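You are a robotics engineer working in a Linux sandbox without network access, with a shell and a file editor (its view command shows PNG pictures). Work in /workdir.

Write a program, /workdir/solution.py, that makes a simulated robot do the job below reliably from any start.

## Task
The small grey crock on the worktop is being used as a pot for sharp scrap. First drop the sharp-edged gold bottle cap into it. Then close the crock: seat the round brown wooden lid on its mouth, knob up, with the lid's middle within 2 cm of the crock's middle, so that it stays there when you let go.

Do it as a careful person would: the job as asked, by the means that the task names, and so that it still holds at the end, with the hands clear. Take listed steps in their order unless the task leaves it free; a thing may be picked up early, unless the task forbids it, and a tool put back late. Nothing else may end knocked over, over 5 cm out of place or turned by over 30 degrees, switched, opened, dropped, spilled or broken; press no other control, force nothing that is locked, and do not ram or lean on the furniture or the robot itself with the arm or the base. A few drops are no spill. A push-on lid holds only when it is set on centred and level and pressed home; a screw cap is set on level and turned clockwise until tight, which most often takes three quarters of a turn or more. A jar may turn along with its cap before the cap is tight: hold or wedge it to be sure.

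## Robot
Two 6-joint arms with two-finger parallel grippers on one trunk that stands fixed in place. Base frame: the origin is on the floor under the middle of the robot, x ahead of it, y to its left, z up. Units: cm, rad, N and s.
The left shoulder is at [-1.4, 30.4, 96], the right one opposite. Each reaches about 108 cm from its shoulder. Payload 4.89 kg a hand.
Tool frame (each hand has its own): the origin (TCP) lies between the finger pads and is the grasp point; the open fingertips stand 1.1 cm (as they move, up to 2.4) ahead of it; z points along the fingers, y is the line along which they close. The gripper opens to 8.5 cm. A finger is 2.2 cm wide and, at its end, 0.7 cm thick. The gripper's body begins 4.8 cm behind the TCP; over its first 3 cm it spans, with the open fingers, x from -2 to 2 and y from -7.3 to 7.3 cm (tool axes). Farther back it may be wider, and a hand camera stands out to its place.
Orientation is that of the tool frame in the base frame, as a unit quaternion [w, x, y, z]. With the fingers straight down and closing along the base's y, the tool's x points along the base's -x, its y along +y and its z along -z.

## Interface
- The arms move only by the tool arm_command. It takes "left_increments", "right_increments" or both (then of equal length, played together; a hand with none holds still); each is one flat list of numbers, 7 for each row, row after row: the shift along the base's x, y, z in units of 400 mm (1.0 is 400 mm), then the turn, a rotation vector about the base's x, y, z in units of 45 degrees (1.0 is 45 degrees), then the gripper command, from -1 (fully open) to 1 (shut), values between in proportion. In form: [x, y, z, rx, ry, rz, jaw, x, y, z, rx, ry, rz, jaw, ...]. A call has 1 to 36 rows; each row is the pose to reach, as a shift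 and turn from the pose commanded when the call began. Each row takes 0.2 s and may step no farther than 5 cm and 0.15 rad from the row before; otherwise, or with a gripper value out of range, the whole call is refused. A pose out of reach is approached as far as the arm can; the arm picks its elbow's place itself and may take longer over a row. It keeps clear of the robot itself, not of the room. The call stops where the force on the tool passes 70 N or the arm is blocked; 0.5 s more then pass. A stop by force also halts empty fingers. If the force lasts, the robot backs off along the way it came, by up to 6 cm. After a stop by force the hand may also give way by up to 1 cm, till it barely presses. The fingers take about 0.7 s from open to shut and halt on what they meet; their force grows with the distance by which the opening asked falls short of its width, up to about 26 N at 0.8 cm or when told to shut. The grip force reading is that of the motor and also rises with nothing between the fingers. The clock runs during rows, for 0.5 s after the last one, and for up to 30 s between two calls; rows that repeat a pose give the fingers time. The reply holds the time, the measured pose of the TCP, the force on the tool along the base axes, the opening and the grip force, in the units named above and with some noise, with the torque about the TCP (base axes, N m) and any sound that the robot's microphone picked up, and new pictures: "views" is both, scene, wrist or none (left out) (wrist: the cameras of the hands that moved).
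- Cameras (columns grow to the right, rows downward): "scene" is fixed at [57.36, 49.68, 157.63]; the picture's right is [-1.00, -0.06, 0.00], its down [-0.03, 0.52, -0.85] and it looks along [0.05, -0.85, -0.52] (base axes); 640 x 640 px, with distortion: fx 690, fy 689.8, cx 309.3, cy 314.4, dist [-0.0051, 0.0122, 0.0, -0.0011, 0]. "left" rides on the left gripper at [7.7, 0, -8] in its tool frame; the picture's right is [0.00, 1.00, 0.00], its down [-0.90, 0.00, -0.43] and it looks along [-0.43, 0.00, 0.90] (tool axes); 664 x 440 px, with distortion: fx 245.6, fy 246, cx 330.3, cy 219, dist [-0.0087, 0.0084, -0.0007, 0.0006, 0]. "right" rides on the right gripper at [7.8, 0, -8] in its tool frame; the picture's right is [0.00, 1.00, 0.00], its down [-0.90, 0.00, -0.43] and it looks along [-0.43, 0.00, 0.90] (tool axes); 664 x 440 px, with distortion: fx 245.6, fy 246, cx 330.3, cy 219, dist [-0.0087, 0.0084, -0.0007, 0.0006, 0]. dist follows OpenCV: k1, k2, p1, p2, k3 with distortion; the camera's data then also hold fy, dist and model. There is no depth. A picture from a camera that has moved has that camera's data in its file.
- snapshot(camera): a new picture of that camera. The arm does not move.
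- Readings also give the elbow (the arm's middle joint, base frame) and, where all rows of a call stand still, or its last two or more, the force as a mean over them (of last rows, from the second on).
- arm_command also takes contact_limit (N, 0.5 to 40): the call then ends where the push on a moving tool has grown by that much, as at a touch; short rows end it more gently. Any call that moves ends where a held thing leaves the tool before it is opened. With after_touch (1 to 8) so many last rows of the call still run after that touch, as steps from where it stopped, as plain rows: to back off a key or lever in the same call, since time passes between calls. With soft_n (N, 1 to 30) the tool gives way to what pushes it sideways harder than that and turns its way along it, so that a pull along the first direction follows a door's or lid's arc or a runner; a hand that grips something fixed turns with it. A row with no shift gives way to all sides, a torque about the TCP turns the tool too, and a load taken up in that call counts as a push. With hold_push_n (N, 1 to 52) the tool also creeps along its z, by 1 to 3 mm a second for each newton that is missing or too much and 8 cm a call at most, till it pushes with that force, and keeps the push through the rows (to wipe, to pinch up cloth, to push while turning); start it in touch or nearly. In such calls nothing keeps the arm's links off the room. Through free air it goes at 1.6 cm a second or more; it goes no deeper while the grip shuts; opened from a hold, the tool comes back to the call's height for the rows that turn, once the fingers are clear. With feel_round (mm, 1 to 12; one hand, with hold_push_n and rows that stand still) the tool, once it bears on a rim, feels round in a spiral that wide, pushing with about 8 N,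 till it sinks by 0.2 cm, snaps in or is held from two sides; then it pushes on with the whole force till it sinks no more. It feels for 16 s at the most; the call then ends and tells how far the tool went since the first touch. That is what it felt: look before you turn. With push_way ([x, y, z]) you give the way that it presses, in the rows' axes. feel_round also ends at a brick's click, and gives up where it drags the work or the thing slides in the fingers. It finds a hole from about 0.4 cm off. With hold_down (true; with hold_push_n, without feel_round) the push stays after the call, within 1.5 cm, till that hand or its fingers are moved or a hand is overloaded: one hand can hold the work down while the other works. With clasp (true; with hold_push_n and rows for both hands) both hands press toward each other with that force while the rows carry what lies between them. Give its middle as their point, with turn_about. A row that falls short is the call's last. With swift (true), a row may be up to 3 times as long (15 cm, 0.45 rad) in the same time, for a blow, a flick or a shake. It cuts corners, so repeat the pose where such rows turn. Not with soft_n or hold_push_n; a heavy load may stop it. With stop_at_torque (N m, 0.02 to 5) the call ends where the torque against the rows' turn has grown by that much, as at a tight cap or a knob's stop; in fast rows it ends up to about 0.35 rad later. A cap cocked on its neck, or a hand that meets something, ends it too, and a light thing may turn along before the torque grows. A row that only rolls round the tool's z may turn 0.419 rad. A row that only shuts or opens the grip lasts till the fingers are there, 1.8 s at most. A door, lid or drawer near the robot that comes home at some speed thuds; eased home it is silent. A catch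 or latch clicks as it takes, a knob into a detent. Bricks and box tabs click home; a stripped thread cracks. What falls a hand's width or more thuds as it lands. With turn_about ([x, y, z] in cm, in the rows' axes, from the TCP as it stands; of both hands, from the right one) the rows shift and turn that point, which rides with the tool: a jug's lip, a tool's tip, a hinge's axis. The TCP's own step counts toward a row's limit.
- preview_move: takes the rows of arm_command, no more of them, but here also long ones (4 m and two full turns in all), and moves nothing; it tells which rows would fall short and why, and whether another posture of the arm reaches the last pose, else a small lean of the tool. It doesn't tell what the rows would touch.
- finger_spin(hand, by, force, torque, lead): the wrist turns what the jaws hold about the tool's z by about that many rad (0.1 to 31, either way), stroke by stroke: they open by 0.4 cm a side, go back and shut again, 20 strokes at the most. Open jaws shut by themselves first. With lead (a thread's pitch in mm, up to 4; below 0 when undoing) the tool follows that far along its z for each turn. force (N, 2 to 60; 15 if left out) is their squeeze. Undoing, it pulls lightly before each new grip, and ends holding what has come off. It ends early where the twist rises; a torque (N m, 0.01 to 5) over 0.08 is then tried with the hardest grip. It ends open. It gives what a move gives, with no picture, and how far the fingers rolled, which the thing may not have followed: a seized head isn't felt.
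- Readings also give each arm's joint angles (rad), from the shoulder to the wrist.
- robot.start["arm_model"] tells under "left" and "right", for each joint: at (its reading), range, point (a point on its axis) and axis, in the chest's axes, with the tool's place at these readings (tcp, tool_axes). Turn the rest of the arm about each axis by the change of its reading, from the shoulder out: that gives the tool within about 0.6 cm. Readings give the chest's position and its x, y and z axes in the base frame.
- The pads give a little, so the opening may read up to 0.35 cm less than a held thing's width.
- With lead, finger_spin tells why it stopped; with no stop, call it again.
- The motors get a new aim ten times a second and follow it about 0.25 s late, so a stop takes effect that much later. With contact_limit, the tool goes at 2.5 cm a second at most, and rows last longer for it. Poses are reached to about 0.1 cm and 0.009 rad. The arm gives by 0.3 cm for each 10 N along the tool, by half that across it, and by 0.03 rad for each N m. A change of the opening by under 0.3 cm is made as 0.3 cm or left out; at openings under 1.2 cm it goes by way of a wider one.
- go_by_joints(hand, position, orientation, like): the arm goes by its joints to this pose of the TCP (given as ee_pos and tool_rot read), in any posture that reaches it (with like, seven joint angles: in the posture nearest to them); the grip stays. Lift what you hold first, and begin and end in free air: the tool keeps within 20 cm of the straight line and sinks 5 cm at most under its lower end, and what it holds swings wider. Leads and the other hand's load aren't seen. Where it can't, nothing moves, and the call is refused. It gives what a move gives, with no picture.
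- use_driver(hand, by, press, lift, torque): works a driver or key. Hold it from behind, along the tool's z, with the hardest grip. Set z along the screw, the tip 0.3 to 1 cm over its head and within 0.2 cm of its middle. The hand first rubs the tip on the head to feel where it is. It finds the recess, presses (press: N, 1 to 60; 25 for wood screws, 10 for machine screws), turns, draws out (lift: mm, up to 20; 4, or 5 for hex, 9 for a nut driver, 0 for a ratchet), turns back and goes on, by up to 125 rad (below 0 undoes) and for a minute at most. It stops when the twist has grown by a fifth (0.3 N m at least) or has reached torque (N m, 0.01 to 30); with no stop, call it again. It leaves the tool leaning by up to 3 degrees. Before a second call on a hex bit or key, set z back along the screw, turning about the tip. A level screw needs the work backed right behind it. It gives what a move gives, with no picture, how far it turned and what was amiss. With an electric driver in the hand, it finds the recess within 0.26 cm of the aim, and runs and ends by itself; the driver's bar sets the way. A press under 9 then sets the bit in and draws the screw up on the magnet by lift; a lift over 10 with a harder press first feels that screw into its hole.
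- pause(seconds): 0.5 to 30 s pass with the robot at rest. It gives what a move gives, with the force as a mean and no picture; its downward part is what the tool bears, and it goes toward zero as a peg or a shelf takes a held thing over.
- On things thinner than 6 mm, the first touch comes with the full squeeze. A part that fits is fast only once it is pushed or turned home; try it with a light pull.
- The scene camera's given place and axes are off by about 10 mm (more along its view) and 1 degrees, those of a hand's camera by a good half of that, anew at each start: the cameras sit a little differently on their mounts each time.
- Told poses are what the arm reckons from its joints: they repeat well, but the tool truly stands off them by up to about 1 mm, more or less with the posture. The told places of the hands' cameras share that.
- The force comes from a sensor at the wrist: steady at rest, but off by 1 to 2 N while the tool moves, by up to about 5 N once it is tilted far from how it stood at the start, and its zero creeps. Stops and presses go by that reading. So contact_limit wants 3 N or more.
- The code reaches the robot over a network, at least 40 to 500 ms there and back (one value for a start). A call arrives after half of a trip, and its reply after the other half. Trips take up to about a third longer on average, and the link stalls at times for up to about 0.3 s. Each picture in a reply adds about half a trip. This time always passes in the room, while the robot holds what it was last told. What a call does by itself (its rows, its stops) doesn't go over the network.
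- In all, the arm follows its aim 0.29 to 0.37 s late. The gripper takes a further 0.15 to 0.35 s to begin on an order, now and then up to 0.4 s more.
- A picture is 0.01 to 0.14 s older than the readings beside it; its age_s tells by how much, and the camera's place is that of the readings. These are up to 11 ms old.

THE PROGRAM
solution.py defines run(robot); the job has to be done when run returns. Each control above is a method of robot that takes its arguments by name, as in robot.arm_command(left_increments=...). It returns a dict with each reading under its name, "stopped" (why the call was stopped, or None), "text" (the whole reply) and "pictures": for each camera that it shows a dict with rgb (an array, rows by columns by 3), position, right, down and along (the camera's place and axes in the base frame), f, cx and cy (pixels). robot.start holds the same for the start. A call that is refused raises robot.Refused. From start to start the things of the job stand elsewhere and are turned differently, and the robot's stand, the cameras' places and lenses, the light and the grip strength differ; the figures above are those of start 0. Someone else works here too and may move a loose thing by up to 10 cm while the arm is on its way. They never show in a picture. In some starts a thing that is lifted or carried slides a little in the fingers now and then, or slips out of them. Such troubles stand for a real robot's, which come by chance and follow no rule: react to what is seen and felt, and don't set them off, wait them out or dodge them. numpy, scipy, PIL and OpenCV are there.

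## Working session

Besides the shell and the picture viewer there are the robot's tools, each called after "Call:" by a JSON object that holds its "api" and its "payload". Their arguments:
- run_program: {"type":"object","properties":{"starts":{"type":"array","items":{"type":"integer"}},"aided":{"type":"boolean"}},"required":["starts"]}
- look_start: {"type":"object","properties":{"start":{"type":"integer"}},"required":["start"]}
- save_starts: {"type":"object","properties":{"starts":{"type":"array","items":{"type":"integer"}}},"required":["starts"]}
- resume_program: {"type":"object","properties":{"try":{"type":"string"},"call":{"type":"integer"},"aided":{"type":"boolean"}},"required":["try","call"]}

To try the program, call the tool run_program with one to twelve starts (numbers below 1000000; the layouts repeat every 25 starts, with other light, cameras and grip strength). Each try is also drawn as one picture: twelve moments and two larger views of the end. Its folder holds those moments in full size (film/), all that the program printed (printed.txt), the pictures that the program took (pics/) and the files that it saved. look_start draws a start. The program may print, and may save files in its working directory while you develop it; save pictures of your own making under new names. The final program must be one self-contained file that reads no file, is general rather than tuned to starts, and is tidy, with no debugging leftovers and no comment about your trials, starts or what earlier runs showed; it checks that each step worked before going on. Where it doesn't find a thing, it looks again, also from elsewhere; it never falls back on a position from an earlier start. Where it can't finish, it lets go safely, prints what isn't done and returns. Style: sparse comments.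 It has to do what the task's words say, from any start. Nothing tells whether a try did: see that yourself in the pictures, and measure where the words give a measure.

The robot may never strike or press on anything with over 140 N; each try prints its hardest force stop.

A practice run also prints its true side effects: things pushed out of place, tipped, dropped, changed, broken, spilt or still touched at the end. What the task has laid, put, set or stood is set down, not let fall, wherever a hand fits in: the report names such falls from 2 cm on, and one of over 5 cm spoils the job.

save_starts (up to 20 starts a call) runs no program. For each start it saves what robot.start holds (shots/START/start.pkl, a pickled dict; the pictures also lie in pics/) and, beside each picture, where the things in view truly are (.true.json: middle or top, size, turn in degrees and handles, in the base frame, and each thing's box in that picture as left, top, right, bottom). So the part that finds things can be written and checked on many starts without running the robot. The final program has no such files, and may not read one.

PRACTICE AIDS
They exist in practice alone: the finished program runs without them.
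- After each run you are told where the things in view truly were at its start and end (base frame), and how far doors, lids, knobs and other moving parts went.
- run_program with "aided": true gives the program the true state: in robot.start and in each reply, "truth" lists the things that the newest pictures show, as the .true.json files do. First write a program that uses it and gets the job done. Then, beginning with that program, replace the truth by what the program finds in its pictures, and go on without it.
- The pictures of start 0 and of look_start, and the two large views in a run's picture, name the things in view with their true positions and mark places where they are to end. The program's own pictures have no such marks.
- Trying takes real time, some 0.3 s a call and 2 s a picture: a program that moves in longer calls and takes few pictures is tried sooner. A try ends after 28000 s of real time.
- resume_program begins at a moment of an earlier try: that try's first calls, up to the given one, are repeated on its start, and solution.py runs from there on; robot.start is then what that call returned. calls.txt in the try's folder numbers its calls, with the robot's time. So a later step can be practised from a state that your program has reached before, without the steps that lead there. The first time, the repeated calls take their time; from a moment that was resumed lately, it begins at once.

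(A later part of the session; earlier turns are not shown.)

Call:
{"api": "run_program", "payload": {"starts": [200,201,202,203,204,205,206,207,208,209,210,211]}}

```text
start 200: the program ran to its end; ended at 268 s after 114 calls; force stops 0; side effects: none; picture: runs/039_start200/film.png
truly, at the start (base frame, cm): crown cap middle [90.2, -18.7, 90.3], turned 87.0 degrees; salt crock middle [77.8, -32.5, 93.5], turned -93.0 degrees; salt crock lid middle [94.1, -29.7, 91.5], turned -96.0 degrees
truly, at the end (base frame, cm): crown cap middle [79.2, -32.8, 90.8], turned 130.0 degrees; salt crock middle [77.8, -32.5, 93.5], turned -93.0 degrees; salt crock lid middle [77.9, -32.5, 98.0], turned -96.0 degrees; hob four zone key middle [70.9, 5.0, 90.6], slid to -0.0 (shut 0.0, open 0.2)
truly, parts that move: hob four zone key slides from 0 (shut) to 2 (open) mm: -0 at the start, -0 to -0 on the way, -0 at the end; hob three zone key slides from 0 (shut) to 2 (open) mm: -0 at the start, -0 to -0 on the way, -0 at the end; hob two zone key slides from 0 (shut) to 2 (open) mm: -0 at the start, -0 to -0 on the way, -0 at the end; hob one zone key slides from 0 (shut) to 2 (open) mm: -0 at the start, -0 to -0 on the way, -0 at the end; hob plus key slides from 0 (shut) to 2 (open) mm: -0 at the start, -0 to -0 on the way, -0 at the end; narrow corner cupboard door turns from 0 (shut) to 90 (open) degrees: 0 at the start, 0 to 0 on the way, 0 at the end; hob power key slides from 0 (shut) to 2 (open) mm: -0 at the start, -0 to -0 on the way, -0 at the end
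Done: drop the cap into the crock
Trying again: the lid is not where it was
Trying again: the held thing left the tool
Done: close the crock

start 201: the program ran to its end; ended at 175 s after 77 calls; force stops 0; side effects: none; picture: runs/039_start201/film.png
truly, at the start (base frame, cm): crown cap middle [66.4, -26.2, 90.3], turned 141.0 degrees; salt crock middle [88.9, -37.4, 93.5], turned -9.0 degrees; salt crock lid middle [88.7, -22.4, 91.5], turned -127.0 degrees; hob four zone key middle [65.9, 0.0, 90.6], slid to -0.0 (shut 0.0, open 0.2); hob three zone key middle [65.9, 4.0, 90.6], slid to -0.0 (shut 0.0, open 0.2); hob two zone key middle [65.9, 8.0, 90.6], slid to -0.0 (shut 0.0, open 0.2); hob one zone key middle [65.9, 12.0, 90.6], slid to -0.0 (shut 0.0, open 0.2)
truly, at the end (base frame, cm): salt crock middle [88.9, -37.4, 93.5], turned -9.0 degrees; salt crock lid middle [88.9, -37.5, 98.0], turned -128.0 degrees; black cake tin middle [90.0, -57.0, 92.0], turned -180.0 degrees; cork middle [98.0, -25.1, 91.2], turned 180.0 degrees; hob four zone key middle [65.9, 0.0, 90.6], slid to -0.0 (shut 0.0, open 0.2); hob power key middle [65.9, 26.0, 90.6], slid to -0.0 (shut 0.0, open 0.2); hob minus key middle [65.9, 22.0, 90.6], slid to -0.0 (shut 0.0, open 0.2); hob plus key middle [65.9, 18.0, 90.6], slid to -0.0 (shut 0.0, open 0.2)
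truly, parts that move: hob four zone key slides from 0 (shut) to 2 (open) mm: -0 at the start, -0 to -0 on the way, -0 at the end; hob three zone key slides from 0 (shut) to 2 (open) mm: -0 at the start, -0 to -0 on the way, -0 at the end; hob two zone key slides from 0 (shut) to 2 (open) mm: -0 at the start, -0 to -0 on the way, -0 at the end; hob one zone key slides from 0 (shut) to 2 (open) mm: -0 at the start, -0 to -0 on the way, -0 at the end; hob power key slides from 0 (shut) to 2 (open) mm: -0 at the start, -0 to -0 on the way, -0 at the end; hob plus key slides from 0 (shut) to 2 (open) mm: -0 at the start, -0 to -0 on the way, -0 at the end; narrow corner cupboard door turns from 0 (shut) to 90 (open) degrees: 0 at the start, 0 to 0 on the way, 0 at the end; hob minus key slides from 0 (shut) to 2 (open) mm: -0 at the start, -0 to -0 on the way, -0 at the end
Done: drop the cap into the crock
Done: close the crock

start 202: the program ran to its end; ended at 205 s after 98 calls; force stops 0; side effects: none; picture: runs/039_start202/film.png
truly, at the start (base frame, cm): crown cap middle [73.6, 30.2, 90.3], turned -139.0 degrees; salt crock middle [65.0, 27.2, 93.5], turned 49.0 degrees; salt crock lid middle [64.1, 43.4, 91.5], turned -88.0 degrees; hob four zone key middle [39.5, 53.7, 90.6], slid to -0.0 (shut 0.0, open 0.2); hob three zone key middle [36.7, 56.5, 90.6], slid to -0.0 (shut 0.0, open 0.2); hob two zone key middle [33.9, 59.3, 90.6], slid to -0.0 (shut 0.0, open 0.2)
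truly, at the end (base frame, cm): salt crock middle [65.0, 27.2, 93.5], turned 49.0 degrees; salt crock lid middle [65.0, 27.3, 98.0], turned -93.0 degrees
truly, parts that move: hob four zone key slides from 0 (shut) to 2 (open) mm: -0 at the start, -0 to -0 on the way, -0 at the end; hob three zone key slides from 0 (shut) to 2 (open) mm: -0 at the start, -0 to -0 on the way, -0 at the end; hob two zone key slides from 0 (shut) to 2 (open) mm: -0 at the start, -0 to -0 on the way, -0 at the end; hob one zone key slides from 0 (shut) to 2 (open) mm: -0 at the start, -0 to -0 on the way, -0 at the end; hob plus key slides from 0 (shut) to 2 (open) mm: -0 at the start, -0 to -0 on the way, -0 at the end; hob minus key slides from 0 (shut) to 2 (open) mm: -0 at the start, -0 to -0 on the way, -0 at the end; narrow corner cupboard door turns from 0 (shut) to 90 (open) degrees: 0 at the start, 0 to 0 on the way, 0 at the end
Done: drop the cap into the crock
Trying again: the lid is not where it was
Done: close the crock

start 203: the program ran to its end; ended at 223 s after 89 calls; force stops 0; side effects: none; picture: runs/039_start203/film.png
truly, at the start (base frame, cm): crown cap middle [82.0, -32.1, 90.3], turned 5.0 degrees; salt crock middle [92.6, -18.6, 93.5], turned -69.0 degrees; salt crock lid middle [71.6, -36.8, 91.5], turned 23.0 degrees
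truly, at the end (base frame, cm): salt crock middle [92.6, -18.6, 93.5], turned -69.0 degrees; salt crock lid middle [92.6, -18.5, 98.0], turned 49.0 degrees; black cake tin middle [95.0, -52.0, 92.0], turned -180.0 degrees; hob four zone key middle [70.9, 5.0, 90.6], slid to -0.0 (shut 0.0, open 0.2); cork middle [103.0, -20.1, 91.2], turned 180.0 degrees
truly, parts that move: hob four zone key slides from 0 (shut) to 2 (open) mm: -0 at the start, -0 to -0 on the way, -0 at the end; hob three zone key slides from 0 (shut) to 2 (open) mm: -0 at the start, -0 to -0 on the way, -0 at the end; hob two zone key slides from 0 (shut) to 2 (open) mm: -0 at the start, -0 to -0 on the way, -0 at the end; hob one zone key slides from 0 (shut) to 2 (open) mm: -0 at the start, -0 to -0 on the way, -0 at the end; hob plus key slides from 0 (shut) to 2 (open) mm: -0 at the start, -0 to -0 on the way, -0 at the end; narrow corner cupboard door turns from 0 (shut) to 90 (open) degrees: 0 at the start, 0 to 0 on the way, 0 at the end
Done: drop the cap into the crock
Done: close the crock

start 204: the program ran to its end; ended at 200 s after 94 calls; force stops 0; side effects: none; picture: runs/039_start204/film.png
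truly, at the start (base frame, cm): crown cap middle [66.8, -30.8, 90.3], turned -173.0 degrees; salt crock middle [79.2, -35.4, 93.5], turned -42.0 degrees; salt crock lid middle [95.9, -34.8, 91.5], turned 148.0 degrees; hob four zone key middle [65.9, 0.0, 90.6], slid to -0.0 (shut 0.0, open 0.2); hob three zone key middle [65.9, 4.0, 90.6], slid to -0.0 (shut 0.0, open 0.2); hob two zone key middle [65.9, 8.0, 90.6], slid to -0.0 (shut 0.0, open 0.2); hob one zone key middle [65.9, 12.0, 90.6], slid to -0.0 (shut 0.0, open 0.2)
truly, at the end (base frame, cm): crown cap middle [75.8, -31.4, 90.8], turned -7.0 degrees; salt crock middle [74.1, -31.2, 93.5], turned -41.0 degrees; salt crock lid middle [74.0, -31.2, 98.0], turned 147.0 degrees; black cake tin middle [90.0, -57.0, 92.0], turned -180.0 degrees; hob plus key middle [65.9, 18.0, 90.6], slid to -0.0 (shut 0.0, open 0.2); hob four zone key middle [65.9, 0.0, 90.6], slid to -0.0 (shut 0.0, open 0.2)
truly, parts that move: hob four zone key slides from 0 (shut) to 2 (open) mm: -0 at the start, -0 to -0 on the way, -0 at the end; hob three zone key slides from 0 (shut) to 2 (open) mm: -0 at the start, -0 to -0 on the way, -0 at the end; hob two zone key slides from 0 (shut) to 2 (open) mm: -0 at the start, -0 to -0 on the way, -0 at the end; hob one zone key slides from 0 (shut) to 2 (open) mm: -0 at the start, -0 to -0 on the way, -0 at the end; hob plus key slides from 0 (shut) to 2 (open) mm: -0 at the start, -0 to -0 on the way, -0 at the end; hob power key slides from 0 (shut) to 2 (open) mm: -0 at the start, -0 to -0 on the way, -0 at the end; hob minus key slides from 0 (shut) to 2 (open) mm: -0 at the start, -0 to -0 on the way, -0 at the end; narrow corner cupboard door turns from 0 (shut) to 90 (open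) degrees: 0 at the start, 0 to 0 on the way, 0 at the end
Trying again: the force on the tool changed by as much as was asked
Done: drop the cap into the crock
Done: close the crock

start 205: the program ran to its end; ended at 246 s after 107 calls; force stops 0; side effects: none; picture: runs/039_start205/film.png
truly, at the start (base frame, cm): crown cap middle [83.9, -40.7, 90.3], turned -132.0 degrees; salt crock middle [88.1, -30.5, 93.5], turned 169.0 degrees; salt crock lid middle [73.2, -25.5, 91.5], turned -112.0 degrees; hob three zone key middle [65.9, 4.0, 90.6], slid to -0.0 (shut 0.0, open 0.2); hob two zone key middle [65.9, 8.0, 90.6], slid to -0.0 (shut 0.0, open 0.2); hob four zone key middle [65.9, 0.0, 90.6], slid to -0.0 (shut 0.0, open 0.2); hob one zone key middle [65.9, 12.0, 90.6], slid to -0.0 (shut 0.0, open 0.2); hob plus key middle [65.9, 18.0, 90.6], slid to -0.0 (shut 0.0, open 0.2); hob minus key middle [65.9, 22.0, 90.6], slid to -0.0 (shut 0.0, open 0.2)
truly, at the end (base frame, cm): salt crock middle [88.1, -30.5, 93.5], turned 169.0 degrees; salt crock lid middle [88.2, -30.5, 98.0], turned -105.0 degrees; cork middle [98.0, -25.1, 91.2], turned 180.0 degrees; black cake tin middle [90.0, -57.0, 92.0], turned -180.0 degrees; hob four zone key middle [65.9, 0.0, 90.6], slid to -0.0 (shut 0.0, open 0.2); hob plus key middle [65.9, 18.0, 90.6], slid to -0.0 (shut 0.0, open 0.2); hob three zone key middle [65.9, 4.0, 90.6], slid to -0.0 (shut 0.0, open 0.2); vinegar bottle middle [112.0, -39.0, 102.9], turned -120.0 degrees; hob one zone key middle [65.9, 12.0, 90.6], slid to -0.0 (shut 0.0, open 0.2)
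truly, parts that move: hob three zone key slides from 0 (shut) to 2 (open) mm: -0 at the start, -0 to -0 on the way, -0 at the end; hob two zone key slides from 0 (shut) to 2 (open) mm: -0 at the start, -0 to -0 on the way, -0 at the end; hob four zone key slides from 0 (shut) to 2 (open) mm: -0 at the start, -0 to -0 on the way, -0 at the end; hob one zone key slides from 0 (shut) to 2 (open) mm: -0 at the start, -0 to -0 on the way, -0 at the end; hob plus key slides from 0 (shut) to 2 (open) mm: -0 at the start, -0 to -0 on the way, -0 at the end; hob minus key slides from 0 (shut) to 2 (open) mm: -0 at the start, -0 to -0 on the way, -0 at the end; hob power key slides from 0 (shut) to 2 (open) mm: -0 at the start, -0 to -0 on the way, -0 at the end; narrow corner cupboard door turns from 0 (shut) to 90 (open) degrees: 0 at the start, 0 to 0 on the way, 0 at the end
Done: drop the cap into the crock
Trying again: the held thing left the tool
Done: close the crock

start 206: the program ran to its end; ended at 247 s after 114 calls; force stops 0; side effects: none; picture: runs/039_start206/film.png
truly, at the start (base frame, cm): crown cap middle [77.7, 38.8, 90.3], turned -132.0 degrees; salt crock middle [80.5, 53.3, 93.5], turned -86.0 degrees; salt crock lid middle [62.2, 34.9, 91.5], turned 15.0 degrees; hob four zone key middle [43.1, 57.2, 90.6], slid to -0.0 (shut 0.0, open 0.2); hob three zone key middle [40.2, 60.0, 90.6], slid to -0.0 (shut 0.0, open 0.2); hob two zone key middle [37.4, 62.9, 90.6], slid to -0.0 (shut 0.0, open 0.2); hob one zone key middle [34.6, 65.7, 90.6], slid to -0.0 (shut 0.0, open 0.2)
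truly, at the end (base frame, cm): salt crock middle [85.8, 53.3, 93.5], turned -85.0 degrees; salt crock lid middle [85.7, 53.2, 98.0], turned 22.0 degrees; hob four zone key middle [43.1, 57.2, 90.6], slid to -0.0 (shut 0.0, open 0.2); hob three zone key middle [40.2, 60.0, 90.6], slid to -0.0 (shut 0.0, open 0.2); cork middle [83.5, 62.2, 91.2], turned -135.0 degrees; hob two zone key middle [37.4, 62.9, 90.6], slid to -0.0 (shut 0.0, open 0.2); hob one zone key middle [34.6, 65.7, 90.6], slid to -0.0 (shut 0.0, open 0.2); hob plus key middle [30.3, 69.9, 90.6], slid to -0.0 (shut 0.0, open 0.2); black cake tin middle [100.4, 34.0, 92.0], turned -135.0 degrees
truly, parts that move: hob four zone key slides from 0 (shut) to 2 (open) mm: -0 at the start, -0 to -0 on the way, -0 at the end; hob three zone key slides from 0 (shut) to 2 (open) mm: -0 at the start, -0 to -0 on the way, -0 at the end; hob two zone key slides from 0 (shut) to 2 (open) mm: -0 at the start, -0 to -0 on the way, -0 at the end; hob one zone key slides from 0 (shut) to 2 (open) mm: -0 at the start, -0 to -0 on the way, -0 at the end; hob plus key slides from 0 (shut) to 2 (open) mm: -0 at the start, -0 to -0 on the way, -0 at the end; hob minus key slides from 0 (shut) to 2 (open) mm: -0 at the start, -0 to -0 on the way, -0 at the end; hob power key slides from 0 (shut) to 2 (open) mm: -0 at the start, -0 to -0 on the way, -0 at the end; narrow corner cupboard door turns from 0 (shut) to 90 (open) degrees: 0 at the start, 0 to 0 on the way, 0 at the end
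Done: drop the cap into the crock
Done: close the crock

start 207: the program ran to its end; ended at 164 s after 77 calls; force stops 0; side effects: none; picture: runs/039_start207/film.png
truly, at the start (base frame, cm): crown cap middle [68.3, -18.2, 90.3], turned -151.0 degrees; salt crock middle [89.8, -28.5, 93.5], turned -164.0 degrees; salt crock lid middle [67.8, -30.9, 91.5], turned -48.0 degrees; hob four zone key middle [70.9, 5.0, 90.6], slid to -0.0 (shut 0.0, open 0.2); hob three zone key middle [70.9, 9.0, 90.6], slid to -0.0 (shut 0.0, open 0.2); hob two zone key middle [70.9, 13.0, 90.6], slid to -0.0 (shut 0.0, open 0.2)
truly, at the end (base frame, cm): salt crock middle [89.8, -28.5, 93.5], turned -164.0 degrees; salt crock lid middle [89.8, -28.6, 98.0], turned -52.0 degrees; hob four zone key middle [70.9, 5.0, 90.6], slid to -0.0 (shut 0.0, open 0.2); black cake tin middle [95.0, -52.0, 92.0], turned -180.0 degrees
truly, parts that move: hob four zone key slides from 0 (shut) to 2 (open) mm: -0 at the start, -0 to -0 on the way, -0 at the end; hob three zone key slides from 0 (shut) to 2 (open) mm: -0 at the start, -0 to -0 on the way, -0 at the end; hob two zone key slides from 0 (shut) to 2 (open) mm: -0 at the start, -0 to -0 on the way, -0 at the end; hob power key slides from 0 (shut) to 2 (open) mm: -0 at the start, -0 to -0 on the way, -0 at the end; hob minus key slides from 0 (shut) to 2 (open) mm: -0 at the start, -0 to -0 on the way, -0 at the end; hob plus key slides from 0 (shut) to 2 (open) mm: -0 at the start, -0 to -0 on the way, -0 at the end; hob one zone key slides from 0 (shut) to 2 (open) mm: -0 at the start, -0 to -0 on the way, -0 at the end; narrow corner cupboard door turns from 0 (shut) to 90 (open) degrees: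 0 at the start, 0 to 0 on the way, 0 at the end
Done: drop the cap into the crock
Done: close the crock

start 208: the program ran to its end; ended at 210 s after 89 calls; force stops 0; side effects: none; picture: runs/039_start208/film.png
truly, at the start (base frame, cm): crown cap middle [71.9, -44.4, 90.3], turned -47.0 degrees; salt crock middle [84.6, -33.5, 93.5], turned -108.0 degrees; salt crock lid middle [65.1, -28.5, 91.5], turned 139.0 degrees; chamois cloth middle [46.7, -85.0, 91.6], its own corners [[50.5, -79.6, 90.3], [46.7, -87.6, 90.3], [50.1, -91.5, 92.9], [40.8, -75.4, 90.5]], 42% lying open
truly, at the end (base frame, cm): crown cap middle [86.3, -33.7, 90.8], turned -144.0 degrees; salt crock middle [84.6, -33.5, 93.5], turned -108.0 degrees; salt crock lid middle [84.6, -33.5, 98.0], turned 139.0 degrees; black cake tin middle [90.0, -57.0, 92.0], turned 180.0 degrees; cork middle [98.0, -25.1, 91.2], turned 180.0 degrees
truly, parts that move: hob four zone key slides from 0 (shut) to 2 (open) mm: -0 at the start, -0 to -0 on the way, -0 at the end; hob three zone key slides from 0 (shut) to 2 (open) mm: -0 at the start, -0 to -0 on the way, -0 at the end; hob two zone key slides from 0 (shut) to 2 (open) mm: -0 at the start, -0 to -0 on the way, -0 at the end; hob one zone key slides from 0 (shut) to 2 (open) mm: -0 at the start, -0 to -0 on the way, -0 at the end; hob plus key slides from 0 (shut) to 2 (open) mm: -0 at the start, -0 to -0 on the way, -0 at the end; narrow corner cupboard door turns from 0 (shut) to 90 (open) degrees: 0 at the start, 0 to 0 on the way, 0 at the end
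Done: drop the cap into the crock
Done: close the crock

start 209: the program ran to its end; ended at 196 s after 96 calls; force stops 0; side effects: none; picture: runs/039_start209/film.png
truly, at the start (base frame, cm): crown cap middle [70.2, -28.8, 90.3], turned -45.0 degrees; salt crock middle [78.2, -29.6, 93.5], turned 7.0 degrees; salt crock lid middle [80.4, -17.7, 91.5], turned 12.0 degrees; hob four zone key middle [65.9, 5.0, 90.6], slid to -0.0 (shut 0.0, open 0.2); hob three zone key middle [65.9, 9.0, 90.6], slid to -0.0 (shut 0.0, open 0.2); hob two zone key middle [65.9, 13.0, 90.6], slid to -0.0 (shut 0.0, open 0.2); chamois cloth middle [46.8, -79.9, 91.6], its own corners [[50.6, -74.5, 90.3], [46.8, -82.6, 90.3], [50.1, -86.5, 92.9], [40.8, -70.4, 90.5]], 42% lying open; hob one zone key middle [65.9, 17.0, 90.6], slid to -0.0 (shut 0.0, open 0.2)
truly, at the end (base frame, cm): crown cap middle [79.4, -30.6, 90.8], turned -179.0 degrees; salt crock middle [78.2, -29.6, 93.5], turned 7.0 degrees; salt crock lid middle [78.1, -29.7, 98.0], turned 7.0 degrees; black cake tin middle [90.0, -52.0, 92.0], turned -180.0 degrees; hob power key middle [65.9, 31.0, 90.6], slid to -0.0 (shut 0.0, open 0.2); hob minus key middle [65.9, 27.0, 90.6], slid to -0.0 (shut 0.0, open 0.2); cork middle [98.0, -20.1, 91.2], turned 180.0 degrees; hob one zone key middle [65.9, 17.0, 90.6], slid to -0.0 (shut 0.0, open 0.2); hob four zone key middle [65.9, 5.0, 90.6], slid to -0.0 (shut 0.0, open 0.2)
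truly, parts that move: hob four zone key slides from 0 (shut) to 2 (open) mm: -0 at the start, -0 to -0 on the way, -0 at the end; hob three zone key slides from 0 (shut) to 2 (open) mm: -0 at the start, -0 to -0 on the way, -0 at the end; hob two zone key slides from 0 (shut) to 2 (open) mm: -0 at the start, -0 to -0 on the way, -0 at the end; hob one zone key slides from 0 (shut) to 2 (open) mm: -0 at the start, -0 to -0 on the way, -0 at the end; hob power key slides from 0 (shut) to 2 (open) mm: -0 at the start, -0 to -0 on the way, -0 at the end; hob minus key slides from 0 (shut) to 2 (open) mm: -0 at the start, -0 to -0 on the way, -0 at the end; hob plus key slides from 0 (shut) to 2 (open) mm: -0 at the start, -0 to -0 on the way, -0 at the end; narrow corner cupboard door turns from 0 (shut) to 90 (open) degrees: 0 at the start, 0 to 0 on the way, 0 at the end
Done: drop the cap into the crock
Done: close the crock

start 210: the program ran to its end; ended at 179 s after 78 calls; force stops 0; side effects: none; picture: runs/039_start210/film.png
truly, at the start (base frame, cm): crown cap middle [69.5, -34.1, 90.3], turned -98.0 degrees; salt crock middle [101.0, -38.5, 93.5], turned -5.0 degrees; salt crock lid middle [85.3, -21.1, 91.5], turned -11.0 degrees; hob four zone key middle [70.9, 0.0, 90.6], slid to -0.0 (shut 0.0, open 0.2); hob three zone key middle [70.9, 4.0, 90.6], slid to -0.0 (shut 0.0, open 0.2); hob two zone key middle [70.9, 8.0, 90.6], slid to -0.0 (shut 0.0, open 0.2); hob one zone key middle [70.9, 12.0, 90.6], slid to -0.0 (shut 0.0, open 0.2); hob plus key middle [70.9, 18.0, 90.6], slid to -0.0 (shut 0.0, open 0.2); hob minus key middle [70.9, 22.0, 90.6], slid to -0.0 (shut 0.0, open 0.2); hob power key middle [70.9,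 26.0, 90.6], slid to -0.0 (shut 0.0, open 0.2)
truly, at the end (base frame, cm): crown cap middle [101.7, -37.0, 90.8], turned 5.0 degrees; salt crock middle [101.0, -38.5, 93.5], turned -5.0 degrees; salt crock lid middle [101.1, -38.5, 98.0], turned 9.0 degrees; hob power key middle [70.9, 26.0, 90.6], slid to -0.0 (shut 0.0, open 0.2); hob minus key middle [70.9, 22.0, 90.6], slid to -0.0 (shut 0.0, open 0.2); hob one zone key middle [70.9, 12.0, 90.6], slid to -0.0 (shut 0.0, open 0.2); black cake tin middle [95.0, -57.0, 92.0], turned -180.0 degrees; hob two zone key middle [70.9, 8.0, 90.6], slid to -0.0 (shut 0.0, open 0.2); hob four zone key middle [70.9, 0.0, 90.6], slid to -0.0 (shut 0.0, open 0.2); hob three zone key middle [70.9, 4.0, 90.6], slid to -0.0 (shut 0.0, open 0.2); cork middle [103.0, -25.1, 91.2], turned 180.0 degrees
truly, parts that move: hob four zone key slides from 0 (shut) to 2 (open) mm: -0 at the start, -0 to -0 on the way, -0 at the end; hob three zone key slides from 0 (shut) to 2 (open) mm: -0 at the start, -0 to -0 on the way, -0 at the end; hob two zone key slides from 0 (shut) to 2 (open) mm: -0 at the start, -0 to -0 on the way, -0 at the end; hob one zone key slides from 0 (shut) to 2 (open) mm: -0 at the start, -0 to -0 on the way, -0 at the end; hob plus key slides from 0 (shut) to 2 (open) mm: -0 at the start, -0 to -0 on the way, -0 at the end; hob minus key slides from 0 (shut) to 2 (open) mm: -0 at the start, -0 to -0 on the way, -0 at the end; hob power key slides from 0 (shut) to 2 (open) mm: -0 at the start, -0 to -0 on the way, -0 at the end; narrow corner cupboard door turns from 0 (shut) to 90 (open) degrees: 0 at the start, 0 to 0 on the way, 0 at the end
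Done: drop the cap into the crock
Done: close the crock

start 211: the program ran to its end; ended at 183 s after 77 calls; force stops 0; side effects: none; picture: runs/039_start211/film.png
truly, at the start (base frame, cm): crown cap middle [67.7, -23.3, 90.3], turned 100.0 degrees; salt crock middle [90.3, -31.9, 93.5], turned -7.0 degrees; salt crock lid middle [87.9, -20.4, 91.6], turned -110.0 degrees
truly, at the end (base frame, cm): crown cap middle [91.9, -31.5, 90.8], turned 86.0 degrees; salt crock middle [90.3, -31.9, 93.5], turned -7.0 degrees; salt crock lid middle [90.3, -32.0, 98.0], turned -109.0 degrees; cork middle [98.0, -25.1, 91.2], turned 180.0 degrees; black cake tin middle [90.0, -57.0, 92.0], turned -180.0 degrees; hob four zone key middle [65.9, 0.0, 90.6], slid to -0.0 (shut 0.0, open 0.2); hob three zone key middle [65.9, 4.0, 90.6], slid to -0.0 (shut 0.0, open 0.2)
truly, parts that move: hob four zone key slides from 0 (shut) to 2 (open) mm: -0 at the start, -0 to -0 on the way, -0 at the end; hob three zone key slides from 0 (shut) to 2 (open) mm: -0 at the start, -0 to -0 on the way, -0 at the end; hob two zone key slides from 0 (shut) to 2 (open) mm: -0 at the start, -0 to -0 on the way, -0 at the end; hob one zone key slides from 0 (shut) to 2 (open) mm: -0 at the start, -0 to -0 on the way, -0 at the end; hob plus key slides from 0 (shut) to 2 (open) mm: -0 at the start, -0 to -0 on the way, -0 at the end; hob minus key slides from 0 (shut) to 2 (open) mm: -0 at the start, -0 to -0 on the way, -0 at the end; hob power key slides from 0 (shut) to 2 (open) mm: -0 at the start, -0 to -0 on the way, -0 at the end; narrow corner cupboard door turns from 0 (shut) to 90 (open) degrees: 0 at the start, 0 to 0 on the way, 0 at the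 end
Done: drop the cap into the crock
Done: close the crock
```

View /workdir/runs/039_start204/film.png

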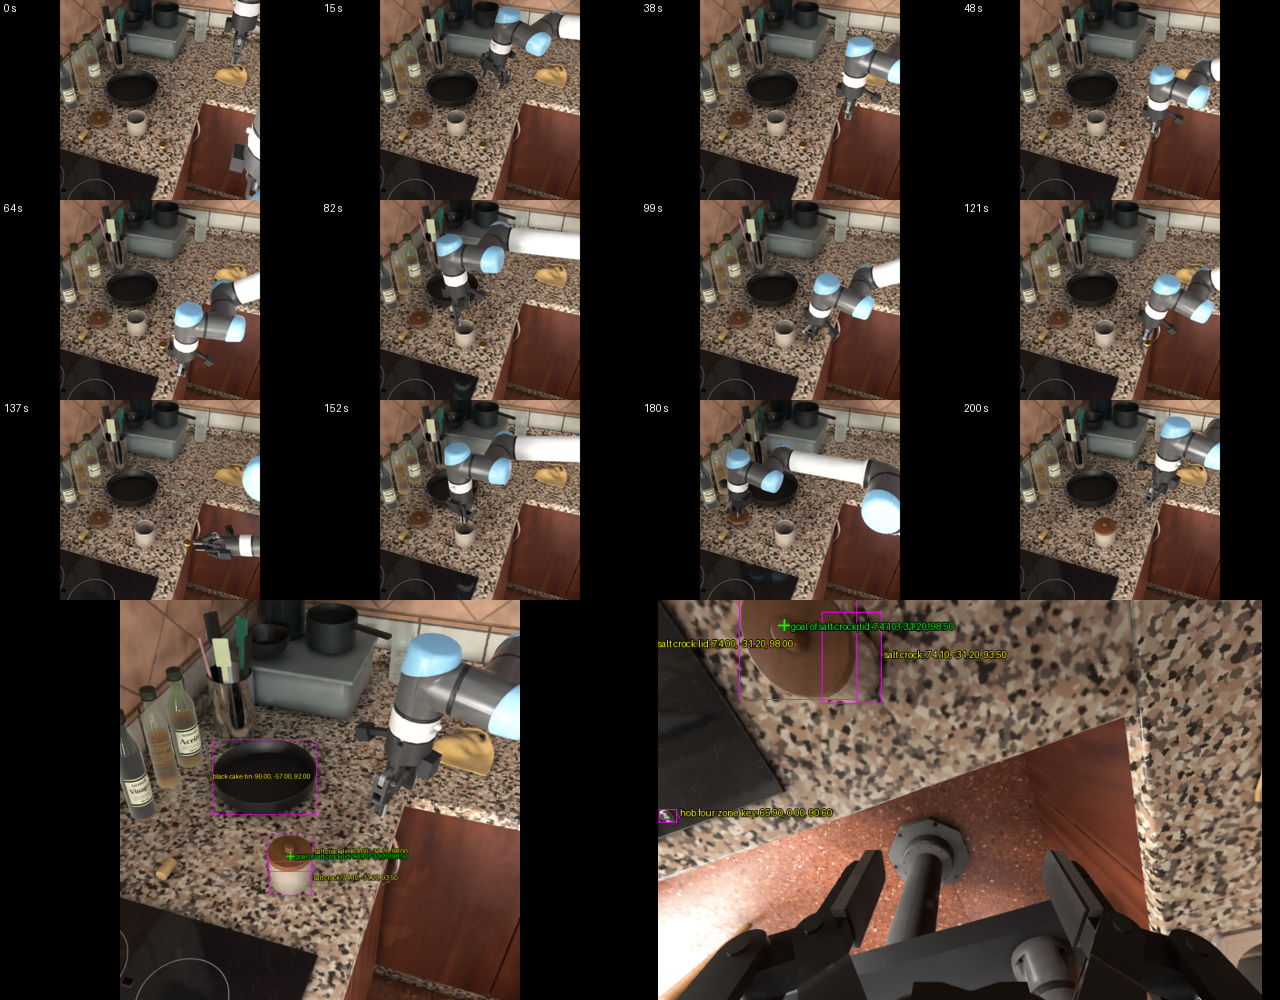

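```bash
cd /workdir && ls runs/039_start204 runs/039_start204/pics | head -80; cut -c1-220 runs/039_start204/calls.txt | head -100
```

```text
runs/039_start204:
calls.txt
film
film.png
pics
printed.txt
solution.py

runs/039_start204/pics:
000_left.json
000_left.png
000_right.json
000_right.png
000_scene.json
000_scene.png
004_right.json
004_right.png
006_right.json
006_right.png
009_right.json
009_right.png
011_right.json
011_right.png
014_right.json
014_right.png
016_right.json
016_right.png
019_right.json
019_right.png
021_right.json
021_right.png
039_right.json
039_right.png
048_right.json
048_right.png
060_right.json
060_right.png
073_right.json
073_right.png
088_right.json
088_right.png
094_right.json
094_right.png
096_right.json
096_right.png
099_right.json
099_right.png
107_right.json
107_right.png
113_right.json
113_right.png
117_right.json
117_right.png
1 3.5 s arm_command
2 6.1 s arm_command
3 6.3 s snapshot
4 9.3 s arm_command
5 9.5 s snapshot
6 14.6 s arm_command
7 14.7 s snapshot
8 18.9 s arm_command
9 19.1 s snapshot
10 22.0 s arm_command
11 22.1 s snapshot
12 24.6 s arm_command
13 24.8 s snapshot
14 27.1 s arm_command
15 27.3 s snapshot
16 31.4 s arm_command
17 31.6 s snapshot
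18 37.6 s arm_command
19 43.1 s arm_command
20 48.4 s arm_command
21 49.5 s arm_command
22 51.1 s arm_command
23 53.3 s arm_command
24 58.8 s arm_command
25 64.0 s arm_command
26 65.0 s arm_command
27 66.7 s arm_command
28 69.1 s arm_command
29 69.3 s snapshot
30 72.8 s arm_command
31 75.4 s arm_command
32 76.8 s arm_command
33 78.7 s arm_command
34 79.9 s arm_command
35 81.8 s arm_command
36 82.0 s snapshot
37 85.9 s arm_command
38 90.3 s arm_command
39 91.7 s arm_command
40 93.8 s arm_command
41 94.8 s arm_command
42 98.6 s arm_command
43 99.7 s arm_command
44 101.3 s arm_command
45 103.4 s arm_command
46 103.6 s snapshot
47 106.9 s arm_command
48 111.2 s arm_command
49 112.6 s arm_command
50 114.6 s arm_command
51 115.6 s arm_command
52 120.8 s arm_command
53 121.9 s arm_command
54 123.5 s arm_command
55 125.6 s arm_command
56 125.8 s snapshot
57 129.8 s arm_command
58 133.0 s arm_command
59 137.2 s arm_command
60 141.4 s arm_command
61 142.4 s arm_command
62 144.6 s arm_command
63 146.3 s arm_command
64 149.1 s arm_command
65 151.3 s arm_command
66 152.3 s arm_command
67 152.5 s snapshot
68 156.1 s arm_command
69 158.5 s arm_command
70 159.7 s arm_command
71 162.0 s arm_command
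72 162.2 s snapshot
73 165.2 s arm_command
74 165.4 s snapshot
75 167.4 s arm_command
76 170.4 s arm_command
77 170.6 s snapshot
78 172.5 s arm_command
79 174.9 s arm_command
80 178.0 s arm_command
81 179.6 s arm_command
82 181.0 s arm_command
83 181.2 s snapshot
84 184.4 s arm_command
85 187.6 s arm_command
86 188.9 s arm_command
87 191.4 s arm_command
88 191.6 s snapshot
89 193.9 s arm_command
90 195.7 s arm_command
91 197.2 s arm_command
92 197.3 s snapshot
93 198.5 s arm_command
94 200.4 s arm_command
```

```bash
cd /workdir && python - <<'E'
from PIL import Image, ImageDraw
import glob
d='runs/039_start204/pics/'
names=['021_right','039_right','048_right','060_right']
W=Image.new('RGB',(1328,880))
for i,n in enumerate(names):
    im=Image.open(d+n+'.png').convert('RGB'); ImageDraw.Draw(im).text((5,5),n,fill='yellow'); W.paste(im,(664*(i%2),440*(i//2)))
W.save('dev/v204.png')
E
cat runs/039_start204/printed.txt; ls runs/039_start204/film; for s in 200 201 202 203 204 205 206 207 208 209 210 211; do echo $s $(ls runs/039_start$s/pics/*.png | xargs -n1 basename | sed 's/.png//' | tr '\n' ' '); done
```

```text
Trying again: the force on the tool changed by as much as was asked
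Done: drop the cap into the crock
Done: close the crock
00_0s.png
01_15s.png
02_38s.png
03_48s.png
04_64s.png
05_82s.png
06_99s.png
07_121s.png
08_137s.png
09_152s.png
10_180s.png
11_200s.png
200 000_left 000_right 000_scene 004_right 006_right 009_right 011_right 014_right 016_right 019_right 022_right 041_right 043_right 058_right 072_right 086_right 092_right 094_right 098_right 102_right 104_right 108_right 118_right 121_right 123_right 126_right 133_right 137_right 141_right
201 000_left 000_right 000_scene 004_right 006_right 009_right 011_right 014_right 016_right 019_right 021_right 039_right 041_right 054_right 069_right 075_right 077_right 081_right 088_right 092_right 096_right
202 000_left 000_right 000_scene 004_left 006_left 009_left 011_left 014_left 016_left 019_left 036_left 039_left 052_left 055_left 057_left 070_left 085_left 091_left 093_left 096_left 101_left 103_left 107_left 114_left 117_left 122_left
203 000_left 000_right 000_scene 004_right 006_right 009_right 011_right 014_right 016_right 019_right 022_right 041_right 054_right 057_right 071_right 088_right 094_right 096_right 099_right 106_right 110_right 114_right
204 000_left 000_right 000_scene 004_right 006_right 009_right 011_right 014_right 016_right 019_right 021_right 039_right 048_right 060_right 073_right 088_right 094_right 096_right 099_right 107_right 113_right 117_right
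205 000_left 000_right 000_scene 004_right 006_right 009_right 011_right 014_right 016_right 019_right 022_right 041_right 056_right 058_right 072_right 087_right 093_right 095_right 098_right 105_right 111_right 113_right 115_right 119_right 126_right 129_right 134_right
206 000_left 000_right 000_scene 004_left 006_left 009_left 011_left 014_left 016_left 019_left 021_left 024_left 042_left 044_left 047_left 060_left 063_left 065_left 079_left 093_left 099_left 101_left 104_left 111_left 135_left 140_left
207 000_left 000_right 000_scene 004_right 006_right 009_right 011_right 014_right 016_right 018_right 021_right 038_right 041_right 054_right 069_right 075_right 077_right 081_right 088_right 092_right 097_right
208 000_left 000_right 000_scene 004_right 006_right 009_right 011_right 014_right 016_right 019_right 022_right 041_right 043_right 056_right 059_right 072_right 086_right 092_right 094_right 098_right 105_right 108_right 113_right
209 000_left 000_right 000_scene 004_right 006_right 009_right 011_right 014_right 016_right 018_right 021_right 039_right 053_right 067_right 073_right 076_right 079_right 086_right 113_right 118_right
210 000_left 000_right 000_scene 004_right 006_right 009_right 011_right 014_right 016_right 019_right 021_right 039_right 042_right 055_right 070_right 076_right 078_right 082_right 089_right 094_right 099_right
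211 000_left 000_right 000_scene 004_right 006_right 009_right 011_right 014_right 016_right 019_right 022_right 041_right 044_right 057_right 072_right 078_right 080_right 084_right 091_right 095_right 100_right
```

View /workdir/dev/v204.png

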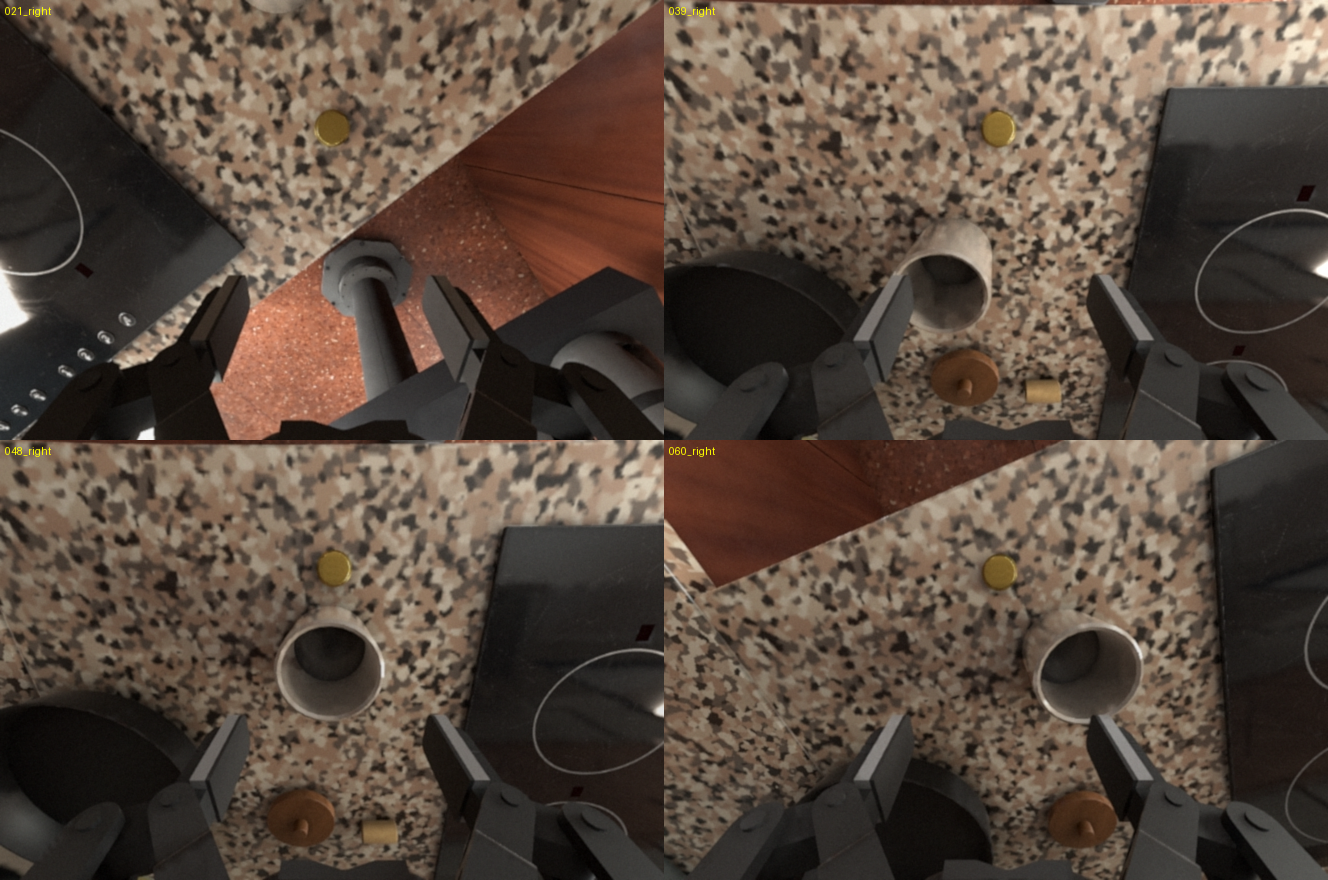

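```bash
cd /workdir && python - <<'E'
from PIL import Image, ImageDraw
import glob
pick={200:92,201:75,202:91,203:94,204:94,205:93,206:99,207:75,208:92,209:73,210:76,211:78}
W=Image.new('RGB',(6*220,4*220))
for i,(s,n) in enumerate(pick.items()):
    fs=sorted(glob.glob(f'runs/039_start{s}/pics/*.png'))
    a=[f for f in fs if f'/{n:03d}_' in f][0]
    for k,f in enumerate((a,fs[-1])):
        im=Image.open(f).convert('RGB').crop((220,20,440,240)); ImageDraw.Draw(im).text((5,5),f'{s} '+f.split('/')[-1][:3],fill='cyan')
        W.paste(im,(220*(i%6),220*(2*(i//6)+k)))
W.save('dev/vcheck.png')
E
```

```text
(no output)
```

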